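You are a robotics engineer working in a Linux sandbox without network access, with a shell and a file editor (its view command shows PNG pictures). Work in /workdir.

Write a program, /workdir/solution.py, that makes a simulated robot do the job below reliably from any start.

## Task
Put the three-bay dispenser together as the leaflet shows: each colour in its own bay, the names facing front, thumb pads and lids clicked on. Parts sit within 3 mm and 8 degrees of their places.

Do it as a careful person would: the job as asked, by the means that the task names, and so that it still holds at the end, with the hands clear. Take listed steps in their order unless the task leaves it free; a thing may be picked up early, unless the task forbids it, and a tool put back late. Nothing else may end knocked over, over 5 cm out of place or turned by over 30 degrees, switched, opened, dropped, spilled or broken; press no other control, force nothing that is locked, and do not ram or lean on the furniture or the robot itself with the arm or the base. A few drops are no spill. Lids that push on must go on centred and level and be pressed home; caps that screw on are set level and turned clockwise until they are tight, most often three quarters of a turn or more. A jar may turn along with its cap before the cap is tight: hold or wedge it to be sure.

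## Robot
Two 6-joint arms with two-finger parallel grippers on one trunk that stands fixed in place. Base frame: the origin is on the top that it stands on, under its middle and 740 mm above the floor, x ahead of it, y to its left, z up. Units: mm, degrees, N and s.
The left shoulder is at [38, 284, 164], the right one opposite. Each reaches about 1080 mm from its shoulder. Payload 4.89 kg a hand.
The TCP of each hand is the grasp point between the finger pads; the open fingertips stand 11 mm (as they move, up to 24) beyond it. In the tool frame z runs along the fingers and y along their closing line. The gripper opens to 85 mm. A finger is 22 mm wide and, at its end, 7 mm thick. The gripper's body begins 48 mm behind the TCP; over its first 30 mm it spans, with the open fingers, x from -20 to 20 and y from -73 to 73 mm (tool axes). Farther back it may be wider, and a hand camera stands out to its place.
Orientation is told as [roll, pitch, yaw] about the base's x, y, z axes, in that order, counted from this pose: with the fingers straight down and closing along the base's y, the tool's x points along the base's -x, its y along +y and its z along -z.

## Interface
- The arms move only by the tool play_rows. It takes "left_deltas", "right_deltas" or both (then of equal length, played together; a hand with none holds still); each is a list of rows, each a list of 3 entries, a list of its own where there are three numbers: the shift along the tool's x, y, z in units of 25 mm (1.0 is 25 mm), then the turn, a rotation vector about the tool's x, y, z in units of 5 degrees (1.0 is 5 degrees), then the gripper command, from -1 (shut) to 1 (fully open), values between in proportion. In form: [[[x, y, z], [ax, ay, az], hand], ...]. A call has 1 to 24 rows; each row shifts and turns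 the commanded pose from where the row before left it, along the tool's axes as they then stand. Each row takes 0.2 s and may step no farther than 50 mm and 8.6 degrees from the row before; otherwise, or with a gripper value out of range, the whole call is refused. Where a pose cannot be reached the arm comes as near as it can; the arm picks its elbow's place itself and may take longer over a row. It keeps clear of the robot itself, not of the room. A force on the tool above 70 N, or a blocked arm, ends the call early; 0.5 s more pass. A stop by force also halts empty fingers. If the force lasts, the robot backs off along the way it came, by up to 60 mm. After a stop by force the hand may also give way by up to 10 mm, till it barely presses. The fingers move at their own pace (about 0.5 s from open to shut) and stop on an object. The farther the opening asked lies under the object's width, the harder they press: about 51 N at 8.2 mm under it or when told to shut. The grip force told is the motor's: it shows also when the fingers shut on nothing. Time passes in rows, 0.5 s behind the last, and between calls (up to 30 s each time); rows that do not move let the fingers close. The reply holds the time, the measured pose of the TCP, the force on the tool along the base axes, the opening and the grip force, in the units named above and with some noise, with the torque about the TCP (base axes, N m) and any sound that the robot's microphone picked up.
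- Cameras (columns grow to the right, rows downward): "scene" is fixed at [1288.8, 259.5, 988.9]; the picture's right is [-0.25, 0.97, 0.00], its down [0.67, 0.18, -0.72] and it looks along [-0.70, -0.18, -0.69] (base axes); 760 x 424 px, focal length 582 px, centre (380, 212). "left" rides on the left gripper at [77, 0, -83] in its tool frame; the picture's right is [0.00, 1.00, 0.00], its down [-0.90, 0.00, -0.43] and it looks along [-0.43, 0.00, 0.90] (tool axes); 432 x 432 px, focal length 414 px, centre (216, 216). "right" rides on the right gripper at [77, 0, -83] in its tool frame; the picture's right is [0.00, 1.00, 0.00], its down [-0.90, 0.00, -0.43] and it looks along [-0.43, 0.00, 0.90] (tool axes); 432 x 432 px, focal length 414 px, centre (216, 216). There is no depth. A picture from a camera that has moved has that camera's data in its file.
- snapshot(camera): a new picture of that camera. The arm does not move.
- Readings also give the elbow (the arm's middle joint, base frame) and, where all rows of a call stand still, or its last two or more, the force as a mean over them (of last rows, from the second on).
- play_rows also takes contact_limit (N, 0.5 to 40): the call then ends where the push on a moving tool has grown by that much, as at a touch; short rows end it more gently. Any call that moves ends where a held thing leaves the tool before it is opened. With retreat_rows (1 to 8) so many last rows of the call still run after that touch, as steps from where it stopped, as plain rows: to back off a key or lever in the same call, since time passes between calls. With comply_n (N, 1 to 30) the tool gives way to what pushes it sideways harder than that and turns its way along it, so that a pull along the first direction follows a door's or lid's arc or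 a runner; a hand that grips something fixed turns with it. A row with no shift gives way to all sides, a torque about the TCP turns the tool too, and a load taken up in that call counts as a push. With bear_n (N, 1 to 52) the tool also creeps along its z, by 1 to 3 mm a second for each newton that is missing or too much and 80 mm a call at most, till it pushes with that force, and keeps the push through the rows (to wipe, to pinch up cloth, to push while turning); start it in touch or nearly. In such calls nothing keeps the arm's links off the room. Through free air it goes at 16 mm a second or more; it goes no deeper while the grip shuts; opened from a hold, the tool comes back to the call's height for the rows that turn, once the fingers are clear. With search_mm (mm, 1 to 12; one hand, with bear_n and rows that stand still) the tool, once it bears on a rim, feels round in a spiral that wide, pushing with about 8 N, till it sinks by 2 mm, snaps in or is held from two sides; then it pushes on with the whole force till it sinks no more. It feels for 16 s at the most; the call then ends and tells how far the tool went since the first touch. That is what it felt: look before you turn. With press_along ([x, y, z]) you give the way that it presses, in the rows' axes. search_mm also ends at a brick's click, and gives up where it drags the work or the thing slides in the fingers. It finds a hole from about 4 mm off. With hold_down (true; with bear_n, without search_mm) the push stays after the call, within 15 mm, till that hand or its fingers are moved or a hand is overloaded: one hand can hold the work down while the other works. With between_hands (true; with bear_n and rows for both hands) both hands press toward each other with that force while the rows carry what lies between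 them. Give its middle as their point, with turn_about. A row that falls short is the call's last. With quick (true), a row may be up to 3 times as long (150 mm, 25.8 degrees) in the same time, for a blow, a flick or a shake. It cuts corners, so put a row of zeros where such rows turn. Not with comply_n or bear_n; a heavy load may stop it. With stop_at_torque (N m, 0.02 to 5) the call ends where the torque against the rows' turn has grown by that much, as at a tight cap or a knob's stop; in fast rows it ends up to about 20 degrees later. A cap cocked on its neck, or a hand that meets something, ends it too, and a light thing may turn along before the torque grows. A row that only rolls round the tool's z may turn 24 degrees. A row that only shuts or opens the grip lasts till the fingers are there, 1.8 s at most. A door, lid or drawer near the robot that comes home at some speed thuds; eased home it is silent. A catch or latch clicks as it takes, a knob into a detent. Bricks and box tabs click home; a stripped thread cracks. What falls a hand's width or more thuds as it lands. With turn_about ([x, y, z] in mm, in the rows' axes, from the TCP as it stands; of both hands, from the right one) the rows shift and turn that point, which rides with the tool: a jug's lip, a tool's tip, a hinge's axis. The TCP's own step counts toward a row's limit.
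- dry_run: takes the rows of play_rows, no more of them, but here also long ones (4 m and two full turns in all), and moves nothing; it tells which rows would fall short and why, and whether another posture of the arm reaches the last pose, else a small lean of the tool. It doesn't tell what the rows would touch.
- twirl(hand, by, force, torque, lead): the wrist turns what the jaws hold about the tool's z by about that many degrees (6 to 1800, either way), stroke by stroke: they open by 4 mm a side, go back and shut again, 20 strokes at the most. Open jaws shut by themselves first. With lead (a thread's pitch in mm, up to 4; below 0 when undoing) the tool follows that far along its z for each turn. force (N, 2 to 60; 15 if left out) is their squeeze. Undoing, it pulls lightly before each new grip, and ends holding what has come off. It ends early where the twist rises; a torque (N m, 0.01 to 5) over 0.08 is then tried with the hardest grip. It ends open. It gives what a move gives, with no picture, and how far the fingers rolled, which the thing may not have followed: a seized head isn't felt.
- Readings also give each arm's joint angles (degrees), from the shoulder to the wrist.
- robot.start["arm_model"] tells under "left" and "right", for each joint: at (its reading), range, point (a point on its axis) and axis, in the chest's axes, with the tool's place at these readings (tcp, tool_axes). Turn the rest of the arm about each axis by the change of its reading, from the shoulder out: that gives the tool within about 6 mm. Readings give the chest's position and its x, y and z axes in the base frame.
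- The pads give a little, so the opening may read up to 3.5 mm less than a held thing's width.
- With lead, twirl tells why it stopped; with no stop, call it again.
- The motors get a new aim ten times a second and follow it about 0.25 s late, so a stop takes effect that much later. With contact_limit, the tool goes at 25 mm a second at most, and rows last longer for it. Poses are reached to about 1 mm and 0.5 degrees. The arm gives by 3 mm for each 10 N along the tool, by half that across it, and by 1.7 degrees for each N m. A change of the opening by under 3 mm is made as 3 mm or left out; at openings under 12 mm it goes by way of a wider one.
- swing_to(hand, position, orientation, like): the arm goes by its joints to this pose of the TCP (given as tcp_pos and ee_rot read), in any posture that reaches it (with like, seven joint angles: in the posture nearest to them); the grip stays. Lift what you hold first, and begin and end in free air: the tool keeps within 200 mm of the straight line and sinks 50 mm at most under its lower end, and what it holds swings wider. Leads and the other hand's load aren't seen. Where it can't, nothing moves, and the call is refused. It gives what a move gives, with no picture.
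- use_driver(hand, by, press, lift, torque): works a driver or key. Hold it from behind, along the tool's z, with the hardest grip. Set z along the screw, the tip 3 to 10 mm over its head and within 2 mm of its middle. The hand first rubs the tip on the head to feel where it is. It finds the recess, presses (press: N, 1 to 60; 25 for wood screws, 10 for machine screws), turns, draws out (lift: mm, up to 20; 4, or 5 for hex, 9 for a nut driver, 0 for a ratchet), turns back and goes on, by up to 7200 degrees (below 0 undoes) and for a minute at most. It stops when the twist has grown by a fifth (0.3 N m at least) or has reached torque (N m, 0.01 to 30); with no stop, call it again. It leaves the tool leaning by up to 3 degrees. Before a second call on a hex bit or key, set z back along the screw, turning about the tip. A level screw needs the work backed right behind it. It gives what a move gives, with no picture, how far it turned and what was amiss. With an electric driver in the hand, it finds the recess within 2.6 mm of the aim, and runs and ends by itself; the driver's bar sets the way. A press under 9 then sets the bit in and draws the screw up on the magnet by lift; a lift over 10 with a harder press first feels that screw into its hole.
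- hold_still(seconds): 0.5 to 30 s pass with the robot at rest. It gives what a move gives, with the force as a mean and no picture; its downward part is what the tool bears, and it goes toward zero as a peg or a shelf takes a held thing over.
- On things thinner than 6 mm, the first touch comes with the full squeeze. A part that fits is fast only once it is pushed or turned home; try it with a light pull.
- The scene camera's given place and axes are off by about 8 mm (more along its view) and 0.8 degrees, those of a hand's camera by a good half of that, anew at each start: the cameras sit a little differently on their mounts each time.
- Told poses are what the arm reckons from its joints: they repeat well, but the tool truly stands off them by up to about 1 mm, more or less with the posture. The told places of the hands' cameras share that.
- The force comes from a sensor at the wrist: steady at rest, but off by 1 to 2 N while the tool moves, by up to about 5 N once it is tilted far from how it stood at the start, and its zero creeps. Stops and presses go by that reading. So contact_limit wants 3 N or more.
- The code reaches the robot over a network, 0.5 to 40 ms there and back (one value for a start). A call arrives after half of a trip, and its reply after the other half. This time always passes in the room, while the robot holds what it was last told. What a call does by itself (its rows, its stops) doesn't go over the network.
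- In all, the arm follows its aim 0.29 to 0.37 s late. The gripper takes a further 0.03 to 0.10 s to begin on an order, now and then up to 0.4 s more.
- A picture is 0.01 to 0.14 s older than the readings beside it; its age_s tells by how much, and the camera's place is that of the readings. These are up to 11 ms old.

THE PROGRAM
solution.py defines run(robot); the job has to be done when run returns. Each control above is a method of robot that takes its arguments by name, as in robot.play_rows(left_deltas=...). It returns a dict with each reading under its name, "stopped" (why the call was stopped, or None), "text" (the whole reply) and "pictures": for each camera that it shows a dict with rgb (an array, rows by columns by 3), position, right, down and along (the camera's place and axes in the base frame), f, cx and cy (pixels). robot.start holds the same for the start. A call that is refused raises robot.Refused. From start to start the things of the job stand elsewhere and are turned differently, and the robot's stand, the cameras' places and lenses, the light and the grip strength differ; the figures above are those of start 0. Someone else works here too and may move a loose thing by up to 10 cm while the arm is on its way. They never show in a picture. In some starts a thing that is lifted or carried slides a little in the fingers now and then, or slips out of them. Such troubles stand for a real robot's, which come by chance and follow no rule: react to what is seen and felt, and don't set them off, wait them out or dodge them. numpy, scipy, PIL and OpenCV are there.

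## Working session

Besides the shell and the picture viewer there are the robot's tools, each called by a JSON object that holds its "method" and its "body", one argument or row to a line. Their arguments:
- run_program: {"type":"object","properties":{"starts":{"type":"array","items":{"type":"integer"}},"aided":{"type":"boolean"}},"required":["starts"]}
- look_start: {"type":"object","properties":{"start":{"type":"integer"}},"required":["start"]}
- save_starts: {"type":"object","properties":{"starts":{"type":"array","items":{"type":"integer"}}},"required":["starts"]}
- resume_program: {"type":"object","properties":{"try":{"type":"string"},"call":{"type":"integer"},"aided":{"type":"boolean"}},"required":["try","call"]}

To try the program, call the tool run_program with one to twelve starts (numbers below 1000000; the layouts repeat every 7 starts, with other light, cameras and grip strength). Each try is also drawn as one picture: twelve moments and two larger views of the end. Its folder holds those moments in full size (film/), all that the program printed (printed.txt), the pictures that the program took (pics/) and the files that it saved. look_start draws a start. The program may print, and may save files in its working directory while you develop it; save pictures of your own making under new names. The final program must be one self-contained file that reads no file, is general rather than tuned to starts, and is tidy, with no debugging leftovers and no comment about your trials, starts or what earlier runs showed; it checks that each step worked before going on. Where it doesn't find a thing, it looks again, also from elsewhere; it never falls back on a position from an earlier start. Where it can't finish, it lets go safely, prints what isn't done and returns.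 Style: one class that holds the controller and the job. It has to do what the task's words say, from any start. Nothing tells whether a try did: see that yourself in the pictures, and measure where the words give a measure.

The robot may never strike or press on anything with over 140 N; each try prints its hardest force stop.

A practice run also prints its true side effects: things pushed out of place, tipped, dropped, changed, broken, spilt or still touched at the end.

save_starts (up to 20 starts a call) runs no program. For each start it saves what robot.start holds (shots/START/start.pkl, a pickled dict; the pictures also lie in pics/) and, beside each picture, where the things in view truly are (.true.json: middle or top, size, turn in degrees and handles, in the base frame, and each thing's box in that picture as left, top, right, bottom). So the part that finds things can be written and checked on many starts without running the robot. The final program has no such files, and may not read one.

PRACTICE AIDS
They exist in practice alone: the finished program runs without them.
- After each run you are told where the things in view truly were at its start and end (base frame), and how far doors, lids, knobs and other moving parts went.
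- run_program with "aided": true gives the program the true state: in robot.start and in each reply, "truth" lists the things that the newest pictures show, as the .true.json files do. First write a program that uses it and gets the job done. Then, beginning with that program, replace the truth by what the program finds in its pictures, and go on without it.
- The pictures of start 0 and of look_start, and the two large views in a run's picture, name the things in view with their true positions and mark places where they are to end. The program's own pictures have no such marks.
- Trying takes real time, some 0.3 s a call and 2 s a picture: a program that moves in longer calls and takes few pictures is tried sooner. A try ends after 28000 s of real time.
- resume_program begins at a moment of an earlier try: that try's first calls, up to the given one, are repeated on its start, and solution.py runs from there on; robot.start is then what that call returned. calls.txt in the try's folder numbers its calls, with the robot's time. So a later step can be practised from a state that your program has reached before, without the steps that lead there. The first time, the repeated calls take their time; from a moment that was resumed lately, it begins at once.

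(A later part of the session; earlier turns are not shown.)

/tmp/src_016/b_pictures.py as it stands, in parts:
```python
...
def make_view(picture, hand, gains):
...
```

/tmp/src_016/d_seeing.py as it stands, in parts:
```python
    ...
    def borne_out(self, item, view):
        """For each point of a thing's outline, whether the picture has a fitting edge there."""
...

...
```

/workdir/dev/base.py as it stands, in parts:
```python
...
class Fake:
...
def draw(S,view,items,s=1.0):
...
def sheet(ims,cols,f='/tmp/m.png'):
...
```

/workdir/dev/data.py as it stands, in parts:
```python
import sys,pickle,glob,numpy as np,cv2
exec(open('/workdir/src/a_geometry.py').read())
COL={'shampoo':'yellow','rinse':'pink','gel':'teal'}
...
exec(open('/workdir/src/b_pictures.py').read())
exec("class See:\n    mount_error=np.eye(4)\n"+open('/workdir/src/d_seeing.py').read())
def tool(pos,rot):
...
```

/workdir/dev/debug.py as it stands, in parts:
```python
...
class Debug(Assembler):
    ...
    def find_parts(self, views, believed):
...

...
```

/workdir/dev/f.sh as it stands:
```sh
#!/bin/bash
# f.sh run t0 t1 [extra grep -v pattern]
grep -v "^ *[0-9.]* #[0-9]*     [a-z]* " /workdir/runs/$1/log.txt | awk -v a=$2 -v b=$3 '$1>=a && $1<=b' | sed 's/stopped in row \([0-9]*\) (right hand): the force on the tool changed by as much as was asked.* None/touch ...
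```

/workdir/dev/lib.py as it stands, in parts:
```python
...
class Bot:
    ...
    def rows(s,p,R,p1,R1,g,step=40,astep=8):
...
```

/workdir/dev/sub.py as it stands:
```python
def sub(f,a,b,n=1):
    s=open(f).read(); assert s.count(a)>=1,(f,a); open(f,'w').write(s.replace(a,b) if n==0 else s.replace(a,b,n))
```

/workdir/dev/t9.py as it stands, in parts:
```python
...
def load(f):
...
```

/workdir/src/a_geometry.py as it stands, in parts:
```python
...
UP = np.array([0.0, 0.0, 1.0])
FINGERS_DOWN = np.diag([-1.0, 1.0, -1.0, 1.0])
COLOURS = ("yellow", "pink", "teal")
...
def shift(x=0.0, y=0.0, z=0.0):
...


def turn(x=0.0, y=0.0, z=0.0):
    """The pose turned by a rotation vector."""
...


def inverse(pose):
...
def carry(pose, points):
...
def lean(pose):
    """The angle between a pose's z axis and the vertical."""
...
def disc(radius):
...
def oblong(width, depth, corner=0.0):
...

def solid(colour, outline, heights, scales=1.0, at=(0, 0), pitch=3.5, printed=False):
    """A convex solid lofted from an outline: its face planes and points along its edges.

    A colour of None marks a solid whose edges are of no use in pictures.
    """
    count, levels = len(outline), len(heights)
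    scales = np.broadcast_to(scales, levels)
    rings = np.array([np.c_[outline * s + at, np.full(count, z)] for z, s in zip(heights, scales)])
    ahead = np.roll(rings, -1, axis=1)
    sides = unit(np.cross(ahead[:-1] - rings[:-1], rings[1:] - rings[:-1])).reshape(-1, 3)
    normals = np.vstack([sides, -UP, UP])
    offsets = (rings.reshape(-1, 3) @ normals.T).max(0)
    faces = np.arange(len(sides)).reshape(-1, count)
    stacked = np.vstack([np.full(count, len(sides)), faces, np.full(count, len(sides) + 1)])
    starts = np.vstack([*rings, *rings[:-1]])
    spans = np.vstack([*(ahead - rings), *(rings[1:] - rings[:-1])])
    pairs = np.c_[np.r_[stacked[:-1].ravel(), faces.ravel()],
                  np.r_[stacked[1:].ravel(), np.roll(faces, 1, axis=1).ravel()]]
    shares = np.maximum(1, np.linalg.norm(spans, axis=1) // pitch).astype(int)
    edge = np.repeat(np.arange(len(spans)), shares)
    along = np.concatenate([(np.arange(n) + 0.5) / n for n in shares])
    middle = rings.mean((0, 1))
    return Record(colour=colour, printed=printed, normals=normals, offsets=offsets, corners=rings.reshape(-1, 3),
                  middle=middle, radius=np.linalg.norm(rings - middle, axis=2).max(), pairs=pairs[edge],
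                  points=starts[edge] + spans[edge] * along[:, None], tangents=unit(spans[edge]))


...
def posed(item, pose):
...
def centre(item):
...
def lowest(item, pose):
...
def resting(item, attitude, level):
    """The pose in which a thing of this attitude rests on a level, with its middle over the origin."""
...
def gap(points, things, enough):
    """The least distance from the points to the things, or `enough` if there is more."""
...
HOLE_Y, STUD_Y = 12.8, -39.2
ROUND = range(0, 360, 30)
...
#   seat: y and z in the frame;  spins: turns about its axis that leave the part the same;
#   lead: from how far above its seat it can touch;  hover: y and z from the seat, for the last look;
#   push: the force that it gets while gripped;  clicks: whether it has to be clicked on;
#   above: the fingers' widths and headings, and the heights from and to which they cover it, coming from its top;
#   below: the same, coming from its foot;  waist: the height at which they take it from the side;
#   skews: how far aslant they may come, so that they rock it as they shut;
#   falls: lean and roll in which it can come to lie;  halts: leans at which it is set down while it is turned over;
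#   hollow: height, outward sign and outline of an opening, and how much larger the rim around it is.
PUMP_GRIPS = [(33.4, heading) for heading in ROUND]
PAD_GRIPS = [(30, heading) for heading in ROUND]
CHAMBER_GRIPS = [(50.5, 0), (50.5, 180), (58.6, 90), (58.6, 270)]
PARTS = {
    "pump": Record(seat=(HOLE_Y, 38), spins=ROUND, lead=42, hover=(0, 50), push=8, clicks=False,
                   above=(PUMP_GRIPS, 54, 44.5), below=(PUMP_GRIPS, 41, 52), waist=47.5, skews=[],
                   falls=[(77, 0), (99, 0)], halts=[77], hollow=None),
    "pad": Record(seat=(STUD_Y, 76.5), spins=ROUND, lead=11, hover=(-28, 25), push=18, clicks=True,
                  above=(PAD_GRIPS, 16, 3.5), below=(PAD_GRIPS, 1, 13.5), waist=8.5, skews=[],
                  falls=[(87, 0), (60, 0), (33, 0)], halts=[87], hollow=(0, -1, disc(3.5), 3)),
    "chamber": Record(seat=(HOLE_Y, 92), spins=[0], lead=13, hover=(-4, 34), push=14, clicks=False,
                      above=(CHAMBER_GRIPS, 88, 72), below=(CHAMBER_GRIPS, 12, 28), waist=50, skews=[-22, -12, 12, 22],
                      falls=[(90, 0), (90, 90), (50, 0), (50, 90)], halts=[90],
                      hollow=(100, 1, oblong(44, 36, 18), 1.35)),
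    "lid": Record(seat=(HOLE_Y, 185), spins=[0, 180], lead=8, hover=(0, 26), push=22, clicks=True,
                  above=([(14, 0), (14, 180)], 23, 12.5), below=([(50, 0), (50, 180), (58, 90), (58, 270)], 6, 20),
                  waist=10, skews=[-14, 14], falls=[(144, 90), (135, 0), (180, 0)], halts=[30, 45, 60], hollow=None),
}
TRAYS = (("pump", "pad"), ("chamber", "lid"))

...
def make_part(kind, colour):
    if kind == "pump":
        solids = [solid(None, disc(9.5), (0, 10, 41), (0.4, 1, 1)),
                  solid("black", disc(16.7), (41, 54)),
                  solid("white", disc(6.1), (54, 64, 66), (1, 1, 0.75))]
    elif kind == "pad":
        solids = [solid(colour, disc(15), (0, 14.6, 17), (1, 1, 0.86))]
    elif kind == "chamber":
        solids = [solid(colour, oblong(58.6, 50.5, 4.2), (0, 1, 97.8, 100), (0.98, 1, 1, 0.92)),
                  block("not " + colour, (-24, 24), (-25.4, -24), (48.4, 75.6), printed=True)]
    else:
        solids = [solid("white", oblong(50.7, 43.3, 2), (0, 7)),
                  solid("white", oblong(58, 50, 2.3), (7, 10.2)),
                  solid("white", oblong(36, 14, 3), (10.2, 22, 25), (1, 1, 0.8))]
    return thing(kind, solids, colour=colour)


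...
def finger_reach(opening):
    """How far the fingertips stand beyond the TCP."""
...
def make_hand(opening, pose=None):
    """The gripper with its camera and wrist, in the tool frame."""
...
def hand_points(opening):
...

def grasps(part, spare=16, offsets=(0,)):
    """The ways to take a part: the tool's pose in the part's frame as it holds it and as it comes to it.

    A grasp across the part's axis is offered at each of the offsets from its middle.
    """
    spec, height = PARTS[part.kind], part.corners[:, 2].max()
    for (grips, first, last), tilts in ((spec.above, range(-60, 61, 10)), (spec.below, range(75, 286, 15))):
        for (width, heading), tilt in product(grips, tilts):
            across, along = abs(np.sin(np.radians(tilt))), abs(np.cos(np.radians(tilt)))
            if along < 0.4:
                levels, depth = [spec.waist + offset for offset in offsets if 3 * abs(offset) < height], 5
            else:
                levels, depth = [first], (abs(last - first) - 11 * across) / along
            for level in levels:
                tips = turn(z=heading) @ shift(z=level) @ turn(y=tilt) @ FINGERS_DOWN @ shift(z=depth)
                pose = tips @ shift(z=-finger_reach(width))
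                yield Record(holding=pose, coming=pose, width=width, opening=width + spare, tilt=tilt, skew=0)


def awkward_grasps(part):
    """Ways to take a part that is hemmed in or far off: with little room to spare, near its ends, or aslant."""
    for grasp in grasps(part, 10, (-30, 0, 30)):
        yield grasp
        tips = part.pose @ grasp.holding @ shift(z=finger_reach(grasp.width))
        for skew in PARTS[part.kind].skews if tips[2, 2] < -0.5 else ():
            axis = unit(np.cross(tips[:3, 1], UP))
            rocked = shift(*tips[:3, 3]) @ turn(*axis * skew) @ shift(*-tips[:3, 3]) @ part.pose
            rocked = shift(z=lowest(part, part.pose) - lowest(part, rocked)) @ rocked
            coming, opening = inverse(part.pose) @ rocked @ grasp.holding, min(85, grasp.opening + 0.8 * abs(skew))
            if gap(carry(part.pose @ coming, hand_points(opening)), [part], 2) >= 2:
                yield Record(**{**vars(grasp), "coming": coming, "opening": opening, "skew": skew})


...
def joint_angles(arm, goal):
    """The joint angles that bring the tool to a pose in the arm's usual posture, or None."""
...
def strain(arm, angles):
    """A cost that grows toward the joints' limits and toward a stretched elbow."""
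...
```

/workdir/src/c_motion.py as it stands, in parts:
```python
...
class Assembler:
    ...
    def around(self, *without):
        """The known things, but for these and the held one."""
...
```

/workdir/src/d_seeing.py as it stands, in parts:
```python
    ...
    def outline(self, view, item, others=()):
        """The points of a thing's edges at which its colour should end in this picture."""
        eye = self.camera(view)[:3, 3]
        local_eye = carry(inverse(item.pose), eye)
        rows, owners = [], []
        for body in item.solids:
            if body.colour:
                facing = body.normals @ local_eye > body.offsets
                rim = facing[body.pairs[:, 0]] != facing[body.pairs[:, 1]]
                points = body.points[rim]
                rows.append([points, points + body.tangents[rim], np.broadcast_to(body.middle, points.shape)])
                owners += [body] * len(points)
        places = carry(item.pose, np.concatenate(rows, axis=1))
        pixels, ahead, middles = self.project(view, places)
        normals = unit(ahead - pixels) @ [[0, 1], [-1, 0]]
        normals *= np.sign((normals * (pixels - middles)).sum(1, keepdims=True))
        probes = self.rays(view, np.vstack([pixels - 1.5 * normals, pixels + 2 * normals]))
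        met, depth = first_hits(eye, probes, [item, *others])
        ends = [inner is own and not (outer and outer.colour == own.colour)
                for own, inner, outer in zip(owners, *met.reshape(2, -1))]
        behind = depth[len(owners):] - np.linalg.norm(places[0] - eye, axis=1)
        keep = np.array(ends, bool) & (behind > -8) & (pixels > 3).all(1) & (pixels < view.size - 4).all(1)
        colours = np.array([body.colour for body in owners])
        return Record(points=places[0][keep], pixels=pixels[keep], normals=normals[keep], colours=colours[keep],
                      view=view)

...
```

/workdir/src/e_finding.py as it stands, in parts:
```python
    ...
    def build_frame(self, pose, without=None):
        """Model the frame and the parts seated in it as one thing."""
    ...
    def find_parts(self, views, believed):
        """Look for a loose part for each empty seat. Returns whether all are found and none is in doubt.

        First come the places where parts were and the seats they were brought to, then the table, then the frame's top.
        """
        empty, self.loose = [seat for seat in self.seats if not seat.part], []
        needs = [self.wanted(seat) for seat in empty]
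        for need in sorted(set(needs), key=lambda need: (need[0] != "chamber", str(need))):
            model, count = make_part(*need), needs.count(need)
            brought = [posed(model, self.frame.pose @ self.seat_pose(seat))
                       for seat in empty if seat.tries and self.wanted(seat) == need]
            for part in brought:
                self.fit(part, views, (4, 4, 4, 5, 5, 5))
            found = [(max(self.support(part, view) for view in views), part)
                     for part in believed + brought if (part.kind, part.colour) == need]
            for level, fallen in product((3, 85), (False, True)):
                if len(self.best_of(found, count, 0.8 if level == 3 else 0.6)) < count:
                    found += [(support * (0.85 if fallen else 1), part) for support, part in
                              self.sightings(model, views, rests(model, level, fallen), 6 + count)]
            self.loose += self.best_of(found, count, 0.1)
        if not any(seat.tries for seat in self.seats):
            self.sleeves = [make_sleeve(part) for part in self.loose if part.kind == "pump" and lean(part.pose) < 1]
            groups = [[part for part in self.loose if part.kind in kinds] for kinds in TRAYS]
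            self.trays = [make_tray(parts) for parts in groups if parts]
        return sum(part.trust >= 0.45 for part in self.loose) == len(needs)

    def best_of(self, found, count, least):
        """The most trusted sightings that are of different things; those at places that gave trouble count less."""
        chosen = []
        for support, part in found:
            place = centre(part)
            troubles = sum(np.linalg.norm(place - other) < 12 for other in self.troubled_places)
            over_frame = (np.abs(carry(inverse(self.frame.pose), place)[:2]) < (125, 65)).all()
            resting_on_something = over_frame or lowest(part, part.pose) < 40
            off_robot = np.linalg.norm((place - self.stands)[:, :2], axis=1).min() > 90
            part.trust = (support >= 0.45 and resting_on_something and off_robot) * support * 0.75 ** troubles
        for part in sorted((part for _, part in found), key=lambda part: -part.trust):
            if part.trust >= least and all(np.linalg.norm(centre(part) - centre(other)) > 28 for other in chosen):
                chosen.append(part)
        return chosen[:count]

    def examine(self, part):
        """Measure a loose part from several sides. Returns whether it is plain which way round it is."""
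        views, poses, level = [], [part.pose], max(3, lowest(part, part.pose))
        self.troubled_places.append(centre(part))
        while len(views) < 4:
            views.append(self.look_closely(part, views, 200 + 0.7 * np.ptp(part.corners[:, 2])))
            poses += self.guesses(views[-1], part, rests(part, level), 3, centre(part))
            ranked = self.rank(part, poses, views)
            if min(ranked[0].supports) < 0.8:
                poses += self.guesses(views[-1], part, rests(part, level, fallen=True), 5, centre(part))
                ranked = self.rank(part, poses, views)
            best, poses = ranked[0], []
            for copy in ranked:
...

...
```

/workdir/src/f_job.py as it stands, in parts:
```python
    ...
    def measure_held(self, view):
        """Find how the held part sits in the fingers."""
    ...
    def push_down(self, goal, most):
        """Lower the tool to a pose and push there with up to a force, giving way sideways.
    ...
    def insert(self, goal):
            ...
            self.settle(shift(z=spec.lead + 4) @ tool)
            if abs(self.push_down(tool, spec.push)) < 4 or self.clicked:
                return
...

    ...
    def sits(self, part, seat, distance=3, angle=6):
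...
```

```bash
cd /workdir && cat > /tmp/p4.py <<'EOF'
exec(open('dev/sub.py').read())
A='src/a_geometry.py'; C='src/c_motion.py'; D='src/d_seeing.py'; E='src/e_finding.py'; F='src/f_job.py'
s=open(A).read()
i=s.index("#   above: the fingers'"); j=s.index("TRAYS = (")
s=s[:i]+'''#   above: the fingers' widths and headings, and the heights from and to which they cover it, coming from its top;
#   below: the same, coming from its foot;  across: widths, headings and a height, coming from its side (best first);
#   skews: how far aslant the fingers may come, so that they rock it as they shut;
#   falls: lean and roll in which it can come to lie;  halts: leans at which it is set down while it is turned over;
#   hollow: height, outward sign and outline of an opening, and how much larger the rim around it is.
COLLAR, STEM, PAD = ([(width, heading) for heading in ROUND] for width in (33.4, 19, 30))
WALLS, PLATE = ([(deep, 0), (deep, 180), (wide, 90), (wide, 270)] for deep, wide in ((50.5, 58.6), (50, 58)))
PARTS = {
    "pump": Record(seat=(HOLE_Y, 38), spins=ROUND, lead=42, hover=(0, 50), push=8, clicks=False,
                   above=(COLLAR, 54, 44.5), below=(COLLAR, 41, 52), across=[(COLLAR, 47.5), (STEM, 24)],
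                   skews=[-15, 15], falls=[(77, 0), (99, 0)], halts=[77], hollow=None),
    "pad": Record(seat=(STUD_Y, 76.5), spins=ROUND, lead=11, hover=(-28, 25), push=18, clicks=True,
                  above=(PAD, 16, 3.5), below=(PAD, 1, 13.5), across=[(PAD, 8.5)],
                  skews=[-15, 15], falls=[(87, 0), (60, 0), (33, 0)], halts=[87], hollow=(0, -1, disc(3.5), 3)),
    "chamber": Record(seat=(HOLE_Y, 92), spins=[0], lead=13, hover=(-4, 34), push=14, clicks=False,
                      above=(WALLS, 88, 72), below=(WALLS, 12, 28), across=[(WALLS, 50), (WALLS, 20), (WALLS, 80)],
                      skews=[-22, -12, 12, 22], falls=[(90, 0), (90, 90), (50, 0), (50, 90)], halts=[90],
                      hollow=(100, 1, oblong(44, 36, 18), 1.35)),
    "lid": Record(seat=(HOLE_Y, 185), spins=[0, 180], lead=8, hover=(0, 26), push=22, clicks=True,
                  above=([(14, 0), (14, 180)], 23, 12.5), below=(PLATE, 6, 20), across=[(PLATE, 10)],
                  skews=[-14, 14], falls=[(144, 90), (135, 0), (180, 0)], halts=[30, 45, 60], hollow=None),
}
'''+s[j:]
i=s.index("def grasps("); j=s.index("        yield grasp\n")
s=s[:i]+'''def grasps(part, spare=16, places=1):
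    """The ways to take a part: the tool's pose in the part's frame as it holds it and as it comes to it.

    Grasps from the side are offered at so many places along it.
    """
    spec = PARTS[part.kind]
    ways = [(grips, tilt, level, 5) for grips, level in spec.across[:places] for tilt in (75, 90, 105, 255, 270, 285)]
    for (grips, first, last), tilts in ((spec.above, range(-60, 61, 10)), (spec.below, range(120, 241, 15))):
        ways += [(grips, tilt, first, (abs(last - first) - 11 * abs(np.sin(angle))) / abs(np.cos(angle)))
                 for tilt, angle in zip(tilts, np.radians(tilts))]
    for grips, tilt, level, depth in ways:
        for width, heading in grips:
            pose = turn(z=heading) @ shift(z=level) @ turn(y=tilt) @ FINGERS_DOWN @ shift(z=depth - finger_reach(width))
            yield Record(holding=pose, coming=pose, width=width, opening=width + spare, tilt=tilt, skew=0)


def awkward_grasps(part):
    """Ways to take a part that is hemmed in or far off: with little room to spare, near its ends, or aslant."""
    for grasp in grasps(part, 8, 3):
'''+s[j:]
open(A,'w').write(s)
sub(A,"pitch=3.5, printed=False):","pitch=3.5, printed=False, sunk=False):")
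sub(A,"    A colour of None marks a solid whose edges are of no use in pictures.\n","    A colour of None marks a solid whose edges are of no use in pictures; a sunk one shows only if it lies.\n")
sub(A,'''    return Record(colour=colour, printed=printed, normals=normals, offsets=offsets, corners=rings.reshape(-1, 3),
                  middle=middle, radius=np.linalg.norm(rings - middle, axis=2).max(), pairs=pairs[edge],
                  points=''','''    return Record(colour=colour, printed=printed, sunk=sunk, normals=normals, offsets=offsets, middle=middle,
                  corners=rings.reshape(-1, 3), radius=np.linalg.norm(rings - middle, axis=2).max(), pairs=pairs[edge],
                  points=''')
sub(A,"solid(None, disc(9.5), (0, 10, 41), (0.4, 1, 1)),",'solid("black", disc(9.5), (0, 10, 41), (0.4, 1, 1), sunk=True),')
sub(D,"            if body.colour:\n","            if body.colour and not (body.sunk and lean(item.pose) < 30):\n")
sub(D,'''            ends = ''','''            ends = ''') if False else None
EOF
python3 /tmp/p4.py; python3 dev/t9.py $(sed -n '1p;3p;5p' /tmp/states); sed -n '/^def awkward_grasps/,/^def tool_pose/p' src/a_geometry.py
```

```text
018_start1/state255.pkl [320.  -7.  93.] frame [-7. 13. 93.] axis [0.97 0.01 0.22] takes [np.int64(0), np.int64(0)] (False, []) 5s
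018_start4/state83.pkl [148.  -8.  19.] frame [-173.   56.   19.] axis [-0.94  0.32  0.11] takes [np.int64(0), np.int64(2)] (True, ['t-60/h37', 'L77@170,-96']) 5s
018_start10/state81.pkl [262. -14.  15.] frame [-137.   23.   15.] axis [ 0.31 -0.93  0.19] takes [np.int64(0), np.int64(0)] (False, []) 4s
def awkward_grasps(part):
    """Ways to take a part that is hemmed in or far off: with little room to spare, near its ends, or aslant."""
    for grasp in grasps(part, 8, 3):
        yield grasp
        tips = part.pose @ grasp.holding @ shift(z=finger_reach(grasp.width))
        for skew in PARTS[part.kind].skews if tips[2, 2] < -0.5 else ():
            axis = unit(np.cross(tips[:3, 1], UP))
            rocked = shift(*tips[:3, 3]) @ turn(*axis * skew) @ shift(*-tips[:3, 3]) @ part.pose
            rocked = shift(z=lowest(part, part.pose) - lowest(part, rocked)) @ rocked
            coming, opening = inverse(part.pose) @ rocked @ grasp.holding, min(85, grasp.opening + 0.8 * abs(skew))
            if gap(carry(part.pose @ coming, hand_points(opening)), [part], 2) >= 2:
                yield Record(**{**vars(grasp), "coming": coming, "opening": opening, "skew": skew})


def tool_pose(reply, side):
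```

```bash
cd /workdir && python3 - <<'EOF'
exec(open('dev/sub.py').read())
A='src/a_geometry.py'
sub(A,'''            coming, opening = inverse(part.pose) @ rocked @ grasp.holding, min(85, grasp.opening + 0.8 * abs(skew))
            if gap(carry(part.pose @ coming, hand_points(opening)), [part], 2) >= 2:
                yield Record(**{**vars(grasp), "coming": coming, "opening": opening, "skew": skew})
''','''            coming = inverse(part.pose) @ rocked @ grasp.holding
            for opening in np.arange(grasp.opening, min(85, grasp.opening + 20), 6):
                if gap(carry(part.pose @ coming, hand_points(opening)), [part], 2.5) >= 2.5:
                    yield Record(**{**vars(grasp), "coming": coming, "opening": opening, "skew": skew})
                    break
''')
EOF
cat > /tmp/why.py <<'EOF'
exec(open('/workdir/dev/t9.py').read().split("if __name__=='__main__':\n  for f")[0])
for f in sys.argv[1:]:
    S,part=load(f); part.solids=make_part(part.kind,part.colour).solids; rows=[]
    for g in awkward_grasps(part):
        tool=part.pose@g.coming; tilt=lean(tool@FINGERS_DOWN)
        if tilt>62: continue
        pts=carry(tool,np.vstack([hand_points(g.width),hand_points(g.opening)]))
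        rooms=[(gap(pts+4*UP,[o],15),o.kind) for o in S.around(part)]
        floor=pts[:,2].min()-lowest(part,part.pose)
        rows.append((min(min(rooms)[0]-2,floor-1.5),g.width,g.opening,g.tilt,g.skew,round(tilt),min(rooms),floor,strain(S.arm,joint_angles(S.arm,tool))))
    print(f)
    for r in sorted(rows,key=lambda r:-r[0])[:5]: print('  ',[round(float(x),1) if not isinstance(x,tuple) else (round(float(x[0]),1),x[1]) for x in r])
EOF
python3 /tmp/why.py $(sed -n '1p;5p' /tmp/states)
```

```text
runs/018_start1/state255.pkl
   [0.4, 33.4, 47.4, -60.0, -15.0, 43.0, (5.7, 'frame'), 1.9, 0.0]
   [0.4, 33.4, 47.4, 60.0, 15.0, 43.0, (5.7, 'frame'), 1.9, 0.0]
   [-0.9, 33.4, 41.4, -60.0, 0.0, 33.0, (1.1, 'frame'), 4.2, 0.0]
   [-0.9, 33.4, 41.4, 60.0, 0.0, 33.0, (1.1, 'frame'), 4.2, 0.3]
   [-1.2, 19.0, 33.0, 90.0, -15.0, 20.0, (1.1, 'frame'), 0.3, inf]
runs/018_start10/state81.pkl
   [-1.9, 33.4, 41.4, -60.0, -15.0, 44.0, (0.1, 'frame'), 0.8, 1.1]
   [-1.9, 33.4, 41.4, 60.0, 15.0, 44.0, (0.1, 'frame'), 0.8, 1.6]
   [-2.0, 19.0, 33.0, 255.0, 15.0, 30.0, (2.3, 'frame'), -0.5, 0.0]
   [-2.0, 19.0, 33.0, 105.0, -15.0, 30.0, (2.3, 'frame'), -0.5, 0.0]
   [-2.6, 19.0, 33.0, 255.0, -15.0, 31.0, (2.3, 'frame'), -1.1, 0.0]
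```

```bash
cd /workdir && python3 - <<'EOF'
exec(open('dev/sub.py').read())
A='src/a_geometry.py'
sub(A,"def grasps(part, spare=16, places=1):","def grasps(part, spare=16, places=1, past=5):")
sub(A,"    Grasps from the side are offered at so many places along it.\n","    Grasps from the side are offered at so many places along it, with the fingertips so far past its axis.\n")
sub(A,"ways = [(grips, tilt, level, 5) for grips, level in spec.across[:places] for tilt in (75, 90, 105, 255, 270, 285)]","ways = [(grips, tilt, level, past)\n            for (grips, level), tilt in product(spec.across[:places], (75, 90, 105, 255, 270, 285))]")
sub(A,"grasps(part, 8, 3):","grasps(part, spare=8, places=3, past=3):")
EOF
cat > dev/t10.py <<'EOF'
# replay a survey after a drop: t10.py run t0 [nviews]
exec(open('/workdir/dev/t9.py').read().split("if __name__=='__main__':\n  for f")[0])
for arg in sys.argv[1:]:
    run,t0=arg.split(':'); t0=float(t0)
    d=pickle.load(open(f'/workdir/runs/{run}/data.pkl','rb')); S,part=load(sorted(glob.glob(f'runs/{run}/state*.pkl'),key=lambda f:int(f.split('state')[1][:-4]))[-1])
    shots=[]
    for sh in d:
        if sh['t']>t0:
            if sh['caller']!='survey': break
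            shots.append(sh)
    S.mount_error,S.gains=[(s['mount_error'],s['gains']) for s in d if 'gains' in s][-1]
    for s in S.seats:
        if s.part: s.part=make_part(s.part.kind,s.part.colour)
    S.build_frame(S.frame.pose)
    believed=[posed(make_part(p.kind,p.colour),p.pose) for p in S.loose if p is not part]
    views=[make_view(s['picture'],make_hand(s['width'],s['tool']),S.gains) for s in shots]
    truth=[t['centre'] for s in shots for t in s['truth'] if 'pump' in t['name'] or 'lid' in t['name'] or 'pad' in t['name']]
    t=time.time(); ok=S.find_parts(views,believed)
    print(run,len(views),ok,'%.0fs'%(time.time()-t),[(centre(p).round().tolist(),round(lean(p.pose)),round(float(p.trust),2),'err %.0f'%min(np.linalg.norm(centre(p)-c) for c in truth)) for p in S.loose if p.kind==part.kind])
EOF
python3 dev/t10.py 018_start1:267 018_start3:154 018_start4:93 018_start6:193 018_start11:180 018_start10:89 018_start2:238; python3 dev/t9.py $(sed -n '1p;3p;5p' /tmp/states)
```

```text
018_start1 3 True 11s [([263.0, -63.0, 118.0], 0, 0.73, 'err 51')]
018_start3 3 True 9s [([108.0, -165.0, 36.0], 0, 1.0, 'err 1'), ([355.0, 344.0, 36.0], 0, 0.68, 'err 233')]
018_start4 3 True 10s [([64.0, -127.0, 36.0], 0, 1.0, 'err 2'), ([110.0, -82.0, 36.0], 0, 1.0, 'err 1'), ([147.0, -8.0, 17.0], 77, 0.78, 'err 3')]
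018_start6 3 True 8s [([347.0, 321.0, 36.0], 0, 0.6, 'err 297')]
018_start11 3 True 10s [([246.0, 7.0, 118.0], 0, 0.68, 'err 54')]
018_start10 3 True 7s [([106.0, -164.0, 36.0], 0, 1.0, 'err 1'), ([143.0, -110.0, 36.0], 0, 1.0, 'err 2'), ([263.0, -13.0, 17.0], 77, 0.75, 'err 3')]
018_start2 4 True 13s [([57.0, -183.0, 36.0], 0, 1.0, 'err 1'), ([109.0, -144.0, 36.0], 0, 1.0, 'err 1'), ([254.0, -177.0, 17.0], 77, 0.67, 'err 4')]
018_start1/state255.pkl [320.  -7.  93.] frame [-7. 13. 93.] axis [0.97 0.01 0.22] takes [np.int64(0), np.int64(4)] (True, ['t270/h20', 'L77@168,-168']) 7s
018_start4/state83.pkl [148.  -8.  19.] frame [-173.   56.   19.] axis [-0.94  0.32  0.11] takes [np.int64(0), np.int64(2)] (True, ['t-60/h37', 'L77@170,-96']) 5s
018_start10/state81.pkl [262. -14.  15.] frame [-137.   23.   15.] axis [ 0.31 -0.93  0.19] takes [np.int64(0), np.int64(2)] (True, ['t105/h30', 'L77@205,-112']) 5s
```

```bash
cd /workdir && python3 - <<'EOF'
exec(open('dev/sub.py').read())
E='src/e_finding.py'
sub(E,"if len(self.best_of(found, count, 0.8 if level == 3 else 0.6)) < count:","if len(self.best_of(found, count, 0.8)) < count:")
s=open(E).read()
i=s.index("    def best_of("); j=s.index("    def examine(")
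s=s[:i]+'''    def credit(self, part):
        """How credible a sighting is by its place: parts rest on something, and a pump stands only in a holder."""
        place = centre(part)
        over_frame = (np.abs(carry(inverse(self.frame.pose), place)[:2]) < (125, 65)).all()
        in_mid_air = lowest(part, part.pose) > 40 and not over_frame
        if in_mid_air or np.linalg.norm((place - self.stands)[:, :2], axis=1).min() < 90:
            return 0
        troubles = sum(np.linalg.norm(place - other) < 12 for other in self.troubled_places)
        if part.kind == "pump" and lean(part.pose) < 30 and self.sleeves:
            in_seat = any(self.sits(part, seat, 12, 30) for seat in self.seats if not seat.part)
            troubles += not in_seat and gap([place], self.sleeves, 12) >= 12
        return 0.7 ** troubles

    def best_of(self, found, count, least):
        """The most trusted sightings that are of different things."""
        chosen = []
        for support, part in found:
            part.trust = support * self.credit(part) if support >= 0.45 else 0
        for part in sorted((part for _, part in found), key=lambda part: -part.trust):
            if part.trust >= least and all(np.linalg.norm(centre(part) - centre(other)) > 28 for other in chosen):
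                chosen.append(part)
        return chosen[:count]

'''+s[j:]
open(E,'w').write(s)
EOF
python3 dev/t10.py 018_start1:267 018_start3:154 018_start6:193 018_start11:180; dev/f.sh 018_start0 215 235 "rank\|look\["; echo; dev/f.sh 018_start0 560 576 "rank\|look\[";  echo; dev/f.sh 018_start0 770 797 "rank\|look\["; echo; dev/f.sh 018_start5 235 300 "rank\|look\[\|touch"
```

```text
018_start1 3 True 19s [([271.0, -52.0, 118.0], 0, 0.66, 'err 48')]
018_start3 3 True 16s [([108.0, -165.0, 36.0], 0, 1.0, 'err 1'), ([355.0, 344.0, 36.0], 0, 0.47, 'err 233')]
018_start6 3 True 15s [([285.0, -61.0, 118.0], 0, 0.51, 'err 47')]
018_start11 3 True 18s [([272.0, 162.0, 17.0], 77, 0.5, 'err 13')]
 215.4 #185  examined pump None ['66/70', '65/70'] at [ 118.8 -159.3   36.6] err [-0.2 -0.3 -0.4] lean 0.0/0 yaw 1.0/48.0
 215.4 #187  plan grasps 12 dry 0 ('w', 33.4, 'tilt', 10, 'skew', 0, 'yaw 61 -> -35', 'lean 0', '[273.3 -29.5  38. ]')
 219.0 #191   follow[31] pump True 66/70 moved [-0.1  0.5  0. ] [-0.  0.  0.] at [ 118.6 -158.8   36.6] err [-0.4  0.2 -0.4] lean 0.0/0 yaw 1.0/48.0
 224.6 #196   follow[32] pump True 62/70 moved [-0.2  0.3  0.1] [-0.   0.   0.1] at [ 118.4 -158.5   36.7] err [-0.6  0.5 -0.3] lean 0.0/0 yaw 1.1/48.0
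 230.7 #201  picked pump w 33.7 hold [-8.6  0.  68.5]
 233.0 #203    ! play_rows stopped in row 8 (right hand): the held thing left the tool; the commanded pose is now the measured one None [0.0, 0.0, -0.4]
 234.0 #204 SETBACK RuntimeError('the pump slipped out of the fingers') ['insert', 'insert', 'travel', 'glide', 'glide', 'play', 'play', 'feel_grip']

 562.8 #496  examined pad yellow ['39/40', '40/40', '40/40'] at [ 219.7 -149.1   18.5] err [-0.3 -0.1 -0.5] lean 86.8/85 yaw -179.1/-76.0
 562.8 #498  plan grasps 12 dry 0 ('w', 30, 'tilt', -40, 'skew', 0, 'yaw 1 -> -36', 'lean 0', '[315.2 -59.   76.5]')
 569.7 #502   follow[77] pad True 40/40 moved [ 0.4  0.9 -0. ] [0.1 0.  0. ] at [ 220.1 -148.2   18.5] err [ 0.1  0.8 -0.5] lean 86.8/85 yaw -179.0/-76.0
 574.7 #505    ! play_rows touch row 10 [-0.7, -4.1, 2.5]
 574.7 #505 SETBACK RuntimeError('the hand met something') ['pick', 'pick', 'move', 'glide', 'glide']

 772.0 #652    ! play_rows touch row 7 [0.3, -3.4, 1.1]
 780.2 #662   push 18 -> -5.3 click False 2.9:0(-1,1) 2.7:8(-5,2) 2.3:14(-3,0) 2.3:15(-4,0) -2.8:0(1,2) -3.6:8(-2,0) -3.7:12(-3,0) -3.7:16(-4,0) -4.9:14(-3,2) -5.3:17(-1,2) -4
 784.4 #667   follow[102] pad True 20/38 moved [-0.1  0.  -0.7] [-0.  -0.1  0. ] at [339.4 -76.  108.9] err [-1.6 -0.  -7.1] lean 0.2/5 yaw -35.5/124.0
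 784.4 #667   follow[102] frame True 240/256 moved [ 0.2  0.1 -0. ] [ 0. -0.  0.] at [324.7  20.1  56. ] err [ 0.7  0.1 -0. ] lean 0.0/0 yaw 54.8/55.0
 790.0 #671    ! play_rows touch row 7 [1.1, -3.4, 1.1]
 793.3 #675   push 18 -> 1.5 click False 2.5:1(0,1) 2.2:8(-2,0) 2.0:15(-4,-0) 1.5:17(-3,-1) 2.3:0(-0,0) xy [ 0.1 -0.2]
 795.8 #678   follow[103] frame True 257/273 moved [-0.2 -0.1 -0. ] [ 0. -0. -0.] at [324.5  20.   56. ] err [ 0.5 -0.  -0. ] lean 0.0/0 yaw 54.8/55.0
 795.8 #678   follow[103] pad True 33/38 moved [ 3.2 -1.5  0.4] [-0.   0.  -0.1] at [319.6 -61.2  85.4] err [ 1.6 -0.2 -5.6] lean 0.0/24 yaw -35.3/123.0
 795.8 #678 SETBACK RuntimeError('the pad does not seem to sit in its seat') ['check']

 240.1 #192   follow[30] pump True 38/54 moved [-0.7 -0.2 -0.1] [ 0.5 -0.   0.1] at [116.5 -58.4  18.8] err [-0.5  0.6 -0.2] lean 78.8/78 yaw -44.6/29.0
 245.6 #197   follow[31] pump True 33/50 moved [ 0.1 -0.3 -0.1] [-0.6 -0.  -0.1] at [116.5 -58.8  18.7] err [-0.5  0.2 -0.3] lean 78.8/78 yaw -45.3/29.0
 250.6 #201  picked pump w 33.2 hold [46.6  0.  50.7]
 256.6 #205   follow[32] pump True 15/26 moved [-2.8  1.8 -0.3] [-0.  -0.2  0. ] at [299.5  -0.8 120.8] err [-2.5  1.2 -0.2] lean 0.6/2 yaw -32.7/1.0
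 256.6 #205   follow[32] frame True 68/107 moved [-0.2 -1.6 -0. ] [-0.  -0.  -0.1] at [350.9  47.   56. ] err [ 0.9 -2.   0. ] lean 0.0/0 yaw 57.0/57.0
 272.2 #222   push 8 -> 20.7 click False 34.1:-0(0,-1) 33.0:0(0,-0) 30.5:-0(-1,-0) 29.5:-0(0,-0) 28.1:-0(-0,-0) 27.1:-0(-0,0) 26.1:1(-2,2) 24.9:0(-1,0) 22.6:-0(-1,0) 21.5:0(-0
 276.6 #227   follow[33] pump True 19/33 moved [-1.4  1.   0. ] [ 0.   1.8 -0. ] at [300.2  -3.4 120.7] err [-2.8  1.6 -0.3] lean 1.9/5 yaw -33.1/1.0
 276.6 #227   follow[33] frame True 67/108 moved [ 0.3 -0.3 -0. ] [-0.  -0.  -0.2] at [351.2  46.7  56. ] err [ 1.2 -2.3 -0. ] lean 0.0/0 yaw 56.8/57.0
 287.6 #239   push 8 -> 24.2 click False 33.8:-1(-0,0) 32.8:-1(-1,0) 31.2:0(-1,1) 29.8:-0(-1,1) 28.7:0(-2,1) 27.6:-0(-1,1) 26.7:-0(-1,0) 24.3:0(-1,1) 24.3:4(-1,0) 24.2:7(-2,0)
 292.0 #244   follow[34] pump True 17/33 moved [-0.1  0.1 -0. ] [0.1 0.1 0. ] at [302.1  -5.1 121.3] err [-0.9  0.9 -0.7] lean 0.3/7 yaw -33.0/1.0
 292.0 #244   follow[34] frame True 72/110 moved [ 0.3 -0.1 -0. ] [-0.   0.  -0.2] at [351.5  46.5  56. ] err [ 1.5 -2.5 -0. ] lean 0.0/0 yaw 56.6/57.0
```

```bash
cd /workdir && python3 - <<'EOF'
exec(open('dev/sub.py').read())
A='src/a_geometry.py'; D='src/d_seeing.py'; E='src/e_finding.py'; F='src/f_job.py'
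sub(E,'''            troubles += not in_seat and gap([place], self.sleeves, 12) >= 12
''','''            troubles += 3 * (not in_seat and gap([place], self.sleeves, 12) >= 12)
''')
sub(D,"not (body.sunk and lean(item.pose) < 30):","not (body.sunk and lean(item.pose) < 30 and item is not self.held):")
sub(A,"a sunk one shows only if it lies.","a sunk one hides in its holder.")
sub(A,"lead=42, hover=(0, 50), push=8,","lead=42, slack=26, hover=(0, 50), push=8,")
sub(A,"lead=11, hover","lead=11, slack=4, hover")
sub(A,"lead=13, hover","lead=13, slack=4, hover")
sub(A,"lead=8, hover","lead=8, slack=4, hover")
sub(A,"#   lead: from how far above its seat it can touch;  hover: y and z from the seat, for the last look;\n#   push:","#   lead: from how far above its seat it can touch;  slack: from how far it goes the rest of the way by itself;\n#   hover: y and z from the seat, for the last look;\n#   push:")
sub(F,"if abs(self.push_down(tool, spec.push)) < 4 or self.clicked:","if -4 < self.push_down(tool, spec.push) < spec.slack or self.clicked:")
EOF
python3 dev/t10.py 018_start1:267 018_start3:154 018_start6:193
cat > /tmp/held.py <<'EOF'
exec(open('/workdir/dev/base.py').read())
ims=[]
for run in sys.argv[1:]:
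    d=pickle.load(open(f'/workdir/runs/{run}/data.pkl','rb')); S=Assembler(Fake(int(run.split('start')[1])%7)); S.colours=COLOURS
    for n,sh in enumerate(d):
        m=[m for m in sh['marks'] if m[0]=='pump']
        if sh['caller']!='insert' or not m: continue
        S.mount_error,S.gains=sh['mount_error'],sh['gains']; S.tool=sh['tool']; S.build_frame([m for m in sh['marks'] if m[0]=='frame'][0][2])
        v=make_view(sh['picture'],make_hand(sh['width'],sh['tool']),S.gains); part=posed(make_part('pump',None),m[0][2]); S.held=part
        part.pose=shift(*centre(part))@resting(part,turn(),-33)
        part.hold=inverse(S.tool)@part.pose
        t=min([t for t in sh['truth'] if 'pump' in t['name']] or [None],key=lambda t:np.linalg.norm(centre(part)-t['centre']) if t else 0)
        S.measure_held(v); b=S.borne_out(part,v)
        if t: print(run,n,'hand tilt %.0f'%lean(S.tool@FINGERS_DOWN),'old err',centre(posed(part,m[0][2]))-t['centre'],'lean %.1f'%lean(m[0][2]),'| new',centre(part)-t['centre'],'lean %.1f'%lean(part.pose),'true',t['tilt'],b.sum(),len(b))
        ims.append(draw(S,v,[part]))
sheet(ims[:4]+ims[-4:],4)
EOF
python3 /tmp/held.py 016_start14 016_start15 016_start16 018_start8 018_start5
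```

```text
018_start1 3 True 19s [([271.0, -52.0, 118.0], 0, 0.66, 'err 48')]
018_start3 3 False 16s [([108.0, -165.0, 36.0], 0, 1.0, 'err 1'), ([355.0, 344.0, 36.0], 0, 0.23, 'err 233')]
018_start6 3 True 15s [([285.0, -61.0, 118.0], 0, 0.51, 'err 47')]
016_start14 12 hand tilt 0 old err [ 0.89 -0.68 -2.14] lean 0.4 | new [ 0.92 -0.72 -2.28] lean 0.6 true 0 45 64
016_start14 18 hand tilt 10 old err [-0.54  0.32 -1.74] lean 1.1 | new [-0.67  0.28 -1.65] lean 1.1 true 0 49 58
016_start14 24 hand tilt 10 old err [-0.2  -0.31 -1.69] lean 1.3 | new [-0.31 -0.28 -1.61] lean 1.4 true 1 52 57
016_start15 12 hand tilt 0 old err [ 0.34 -0.74 -0.6 ] lean 0.5 | new [ 0.31 -0.6  -0.46] lean 0.6 true 0 47 63
016_start15 18 hand tilt 10 old err [ 1.03 -0.55 -1.65] lean 0.2 | new [ 1.2  -0.76 -1.75] lean 0.7 true 1 36 68
016_start15 24 hand tilt 10 old err [ 0.29  0.02 -0.19] lean 1.8 | new [ 0.92 -0.75 -0.71] lean 0.4 true 0 35 67
016_start16 20 hand tilt 0 old err [-0.11 -0.82 -1.32] lean 0.2 | new [-0.17 -0.8  -1.28] lean 0.1 true 0 41 67
016_start16 26 hand tilt 10 old err [ 0.26 -1.31 -1.82] lean 0.2 | new [ 0.29 -1.44 -1.96] lean 0.2 true 0 44 67
016_start16 32 hand tilt 10 old err [ 0.01 -0.26 -1.13] lean 1.2 | new [-0.06 -0.33 -1.12] lean 1.1 true 0 51 57
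018_start8 12 hand tilt 0 old err [ 0.05 -0.55 -1.25] lean 0.5 | new [-0.01 -0.51 -1.16] lean 0.3 true 0 31 64
018_start8 25 hand tilt 50 old err [-1.93  1.58 -0.57] lean 0.6 | new [-1.14  0.85 -0.62] lean 1.6 true 1 56 80
018_start8 38 hand tilt 30 old err [-0.21 -0.03  0.  ] lean 0.7 | new [-0.39 -0.14  0.09] lean 0.3 true 1 63 64
018_start5 19 hand tilt 61 old err [ 1.01  0.47 -0.94] lean 1.1 | new [ 1.34  0.53 -0.56] lean 1.1 true 1 39 60
018_start5 32 hand tilt 59 old err [-2.46  1.17 -0.19] lean 0.6 | new [ 0.9  -1.2  -0.25] lean 1.7 true 2 43 78
018_start5 33 hand tilt 60 old err [-2.81  1.63 -0.26] lean 1.9 | new [-0.66  0.42 -0.25] lean 3.3 true 5 48 80
018_start5 34 hand tilt 58 old err [-0.9   0.91 -0.65] lean 0.3 | new [ 1.4  -0.67  0.98] lean 4.4 true 7 44 79
018_start5 35 hand tilt 58 old err [-3.65  1.61 -1.08] lean 1.5 | new [-2.45  1.12 -0.32] lean 3.6 true 8 36 84
018_start5 36 hand tilt 57 old err [-3.12  1.97 -2.15] lean 2.0 | new [-3.5   2.36 -0.7 ] lean 2.9 true 10 36 85
018_start5 37 hand tilt 55 old err [-3.01  2.36 -1.28] lean 0.3 | new [-2.72  2.12 -0.13] lean 1.6 true 7 35 85
018_start5 38 hand tilt 55 old err [-2.3   1.58 -2.51] lean 0.1 | new [ 0.06 -0.   -0.54] lean 9.8 true 11 39 92
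018_start5 39 hand tilt 67 old err [ 3.07 -2.42 -2.45] lean 1.0 | new [-1.38  0.73  1.6 ] lean 14.2 true 24 36 84
018_start5 40 hand tilt 67 old err [ 4.9  -2.66 -3.22] lean 1.2 | new [ 4.9  -2.66 -3.22] lean 0.0 true 28 25 82
018_start5 51 hand tilt 60 old err [-0.35 -0.57 -0.4 ] lean 1.2 | new [ 2.25 -1.99 -0.18] lean 2.9 true 3 35 77
018_start5 57 hand tilt 10 old err [ 1.45  1.79 -1.37] lean 0.7 | new [ 1.39  2.01 -1.08] lean 0.7 true 2 42 56
```

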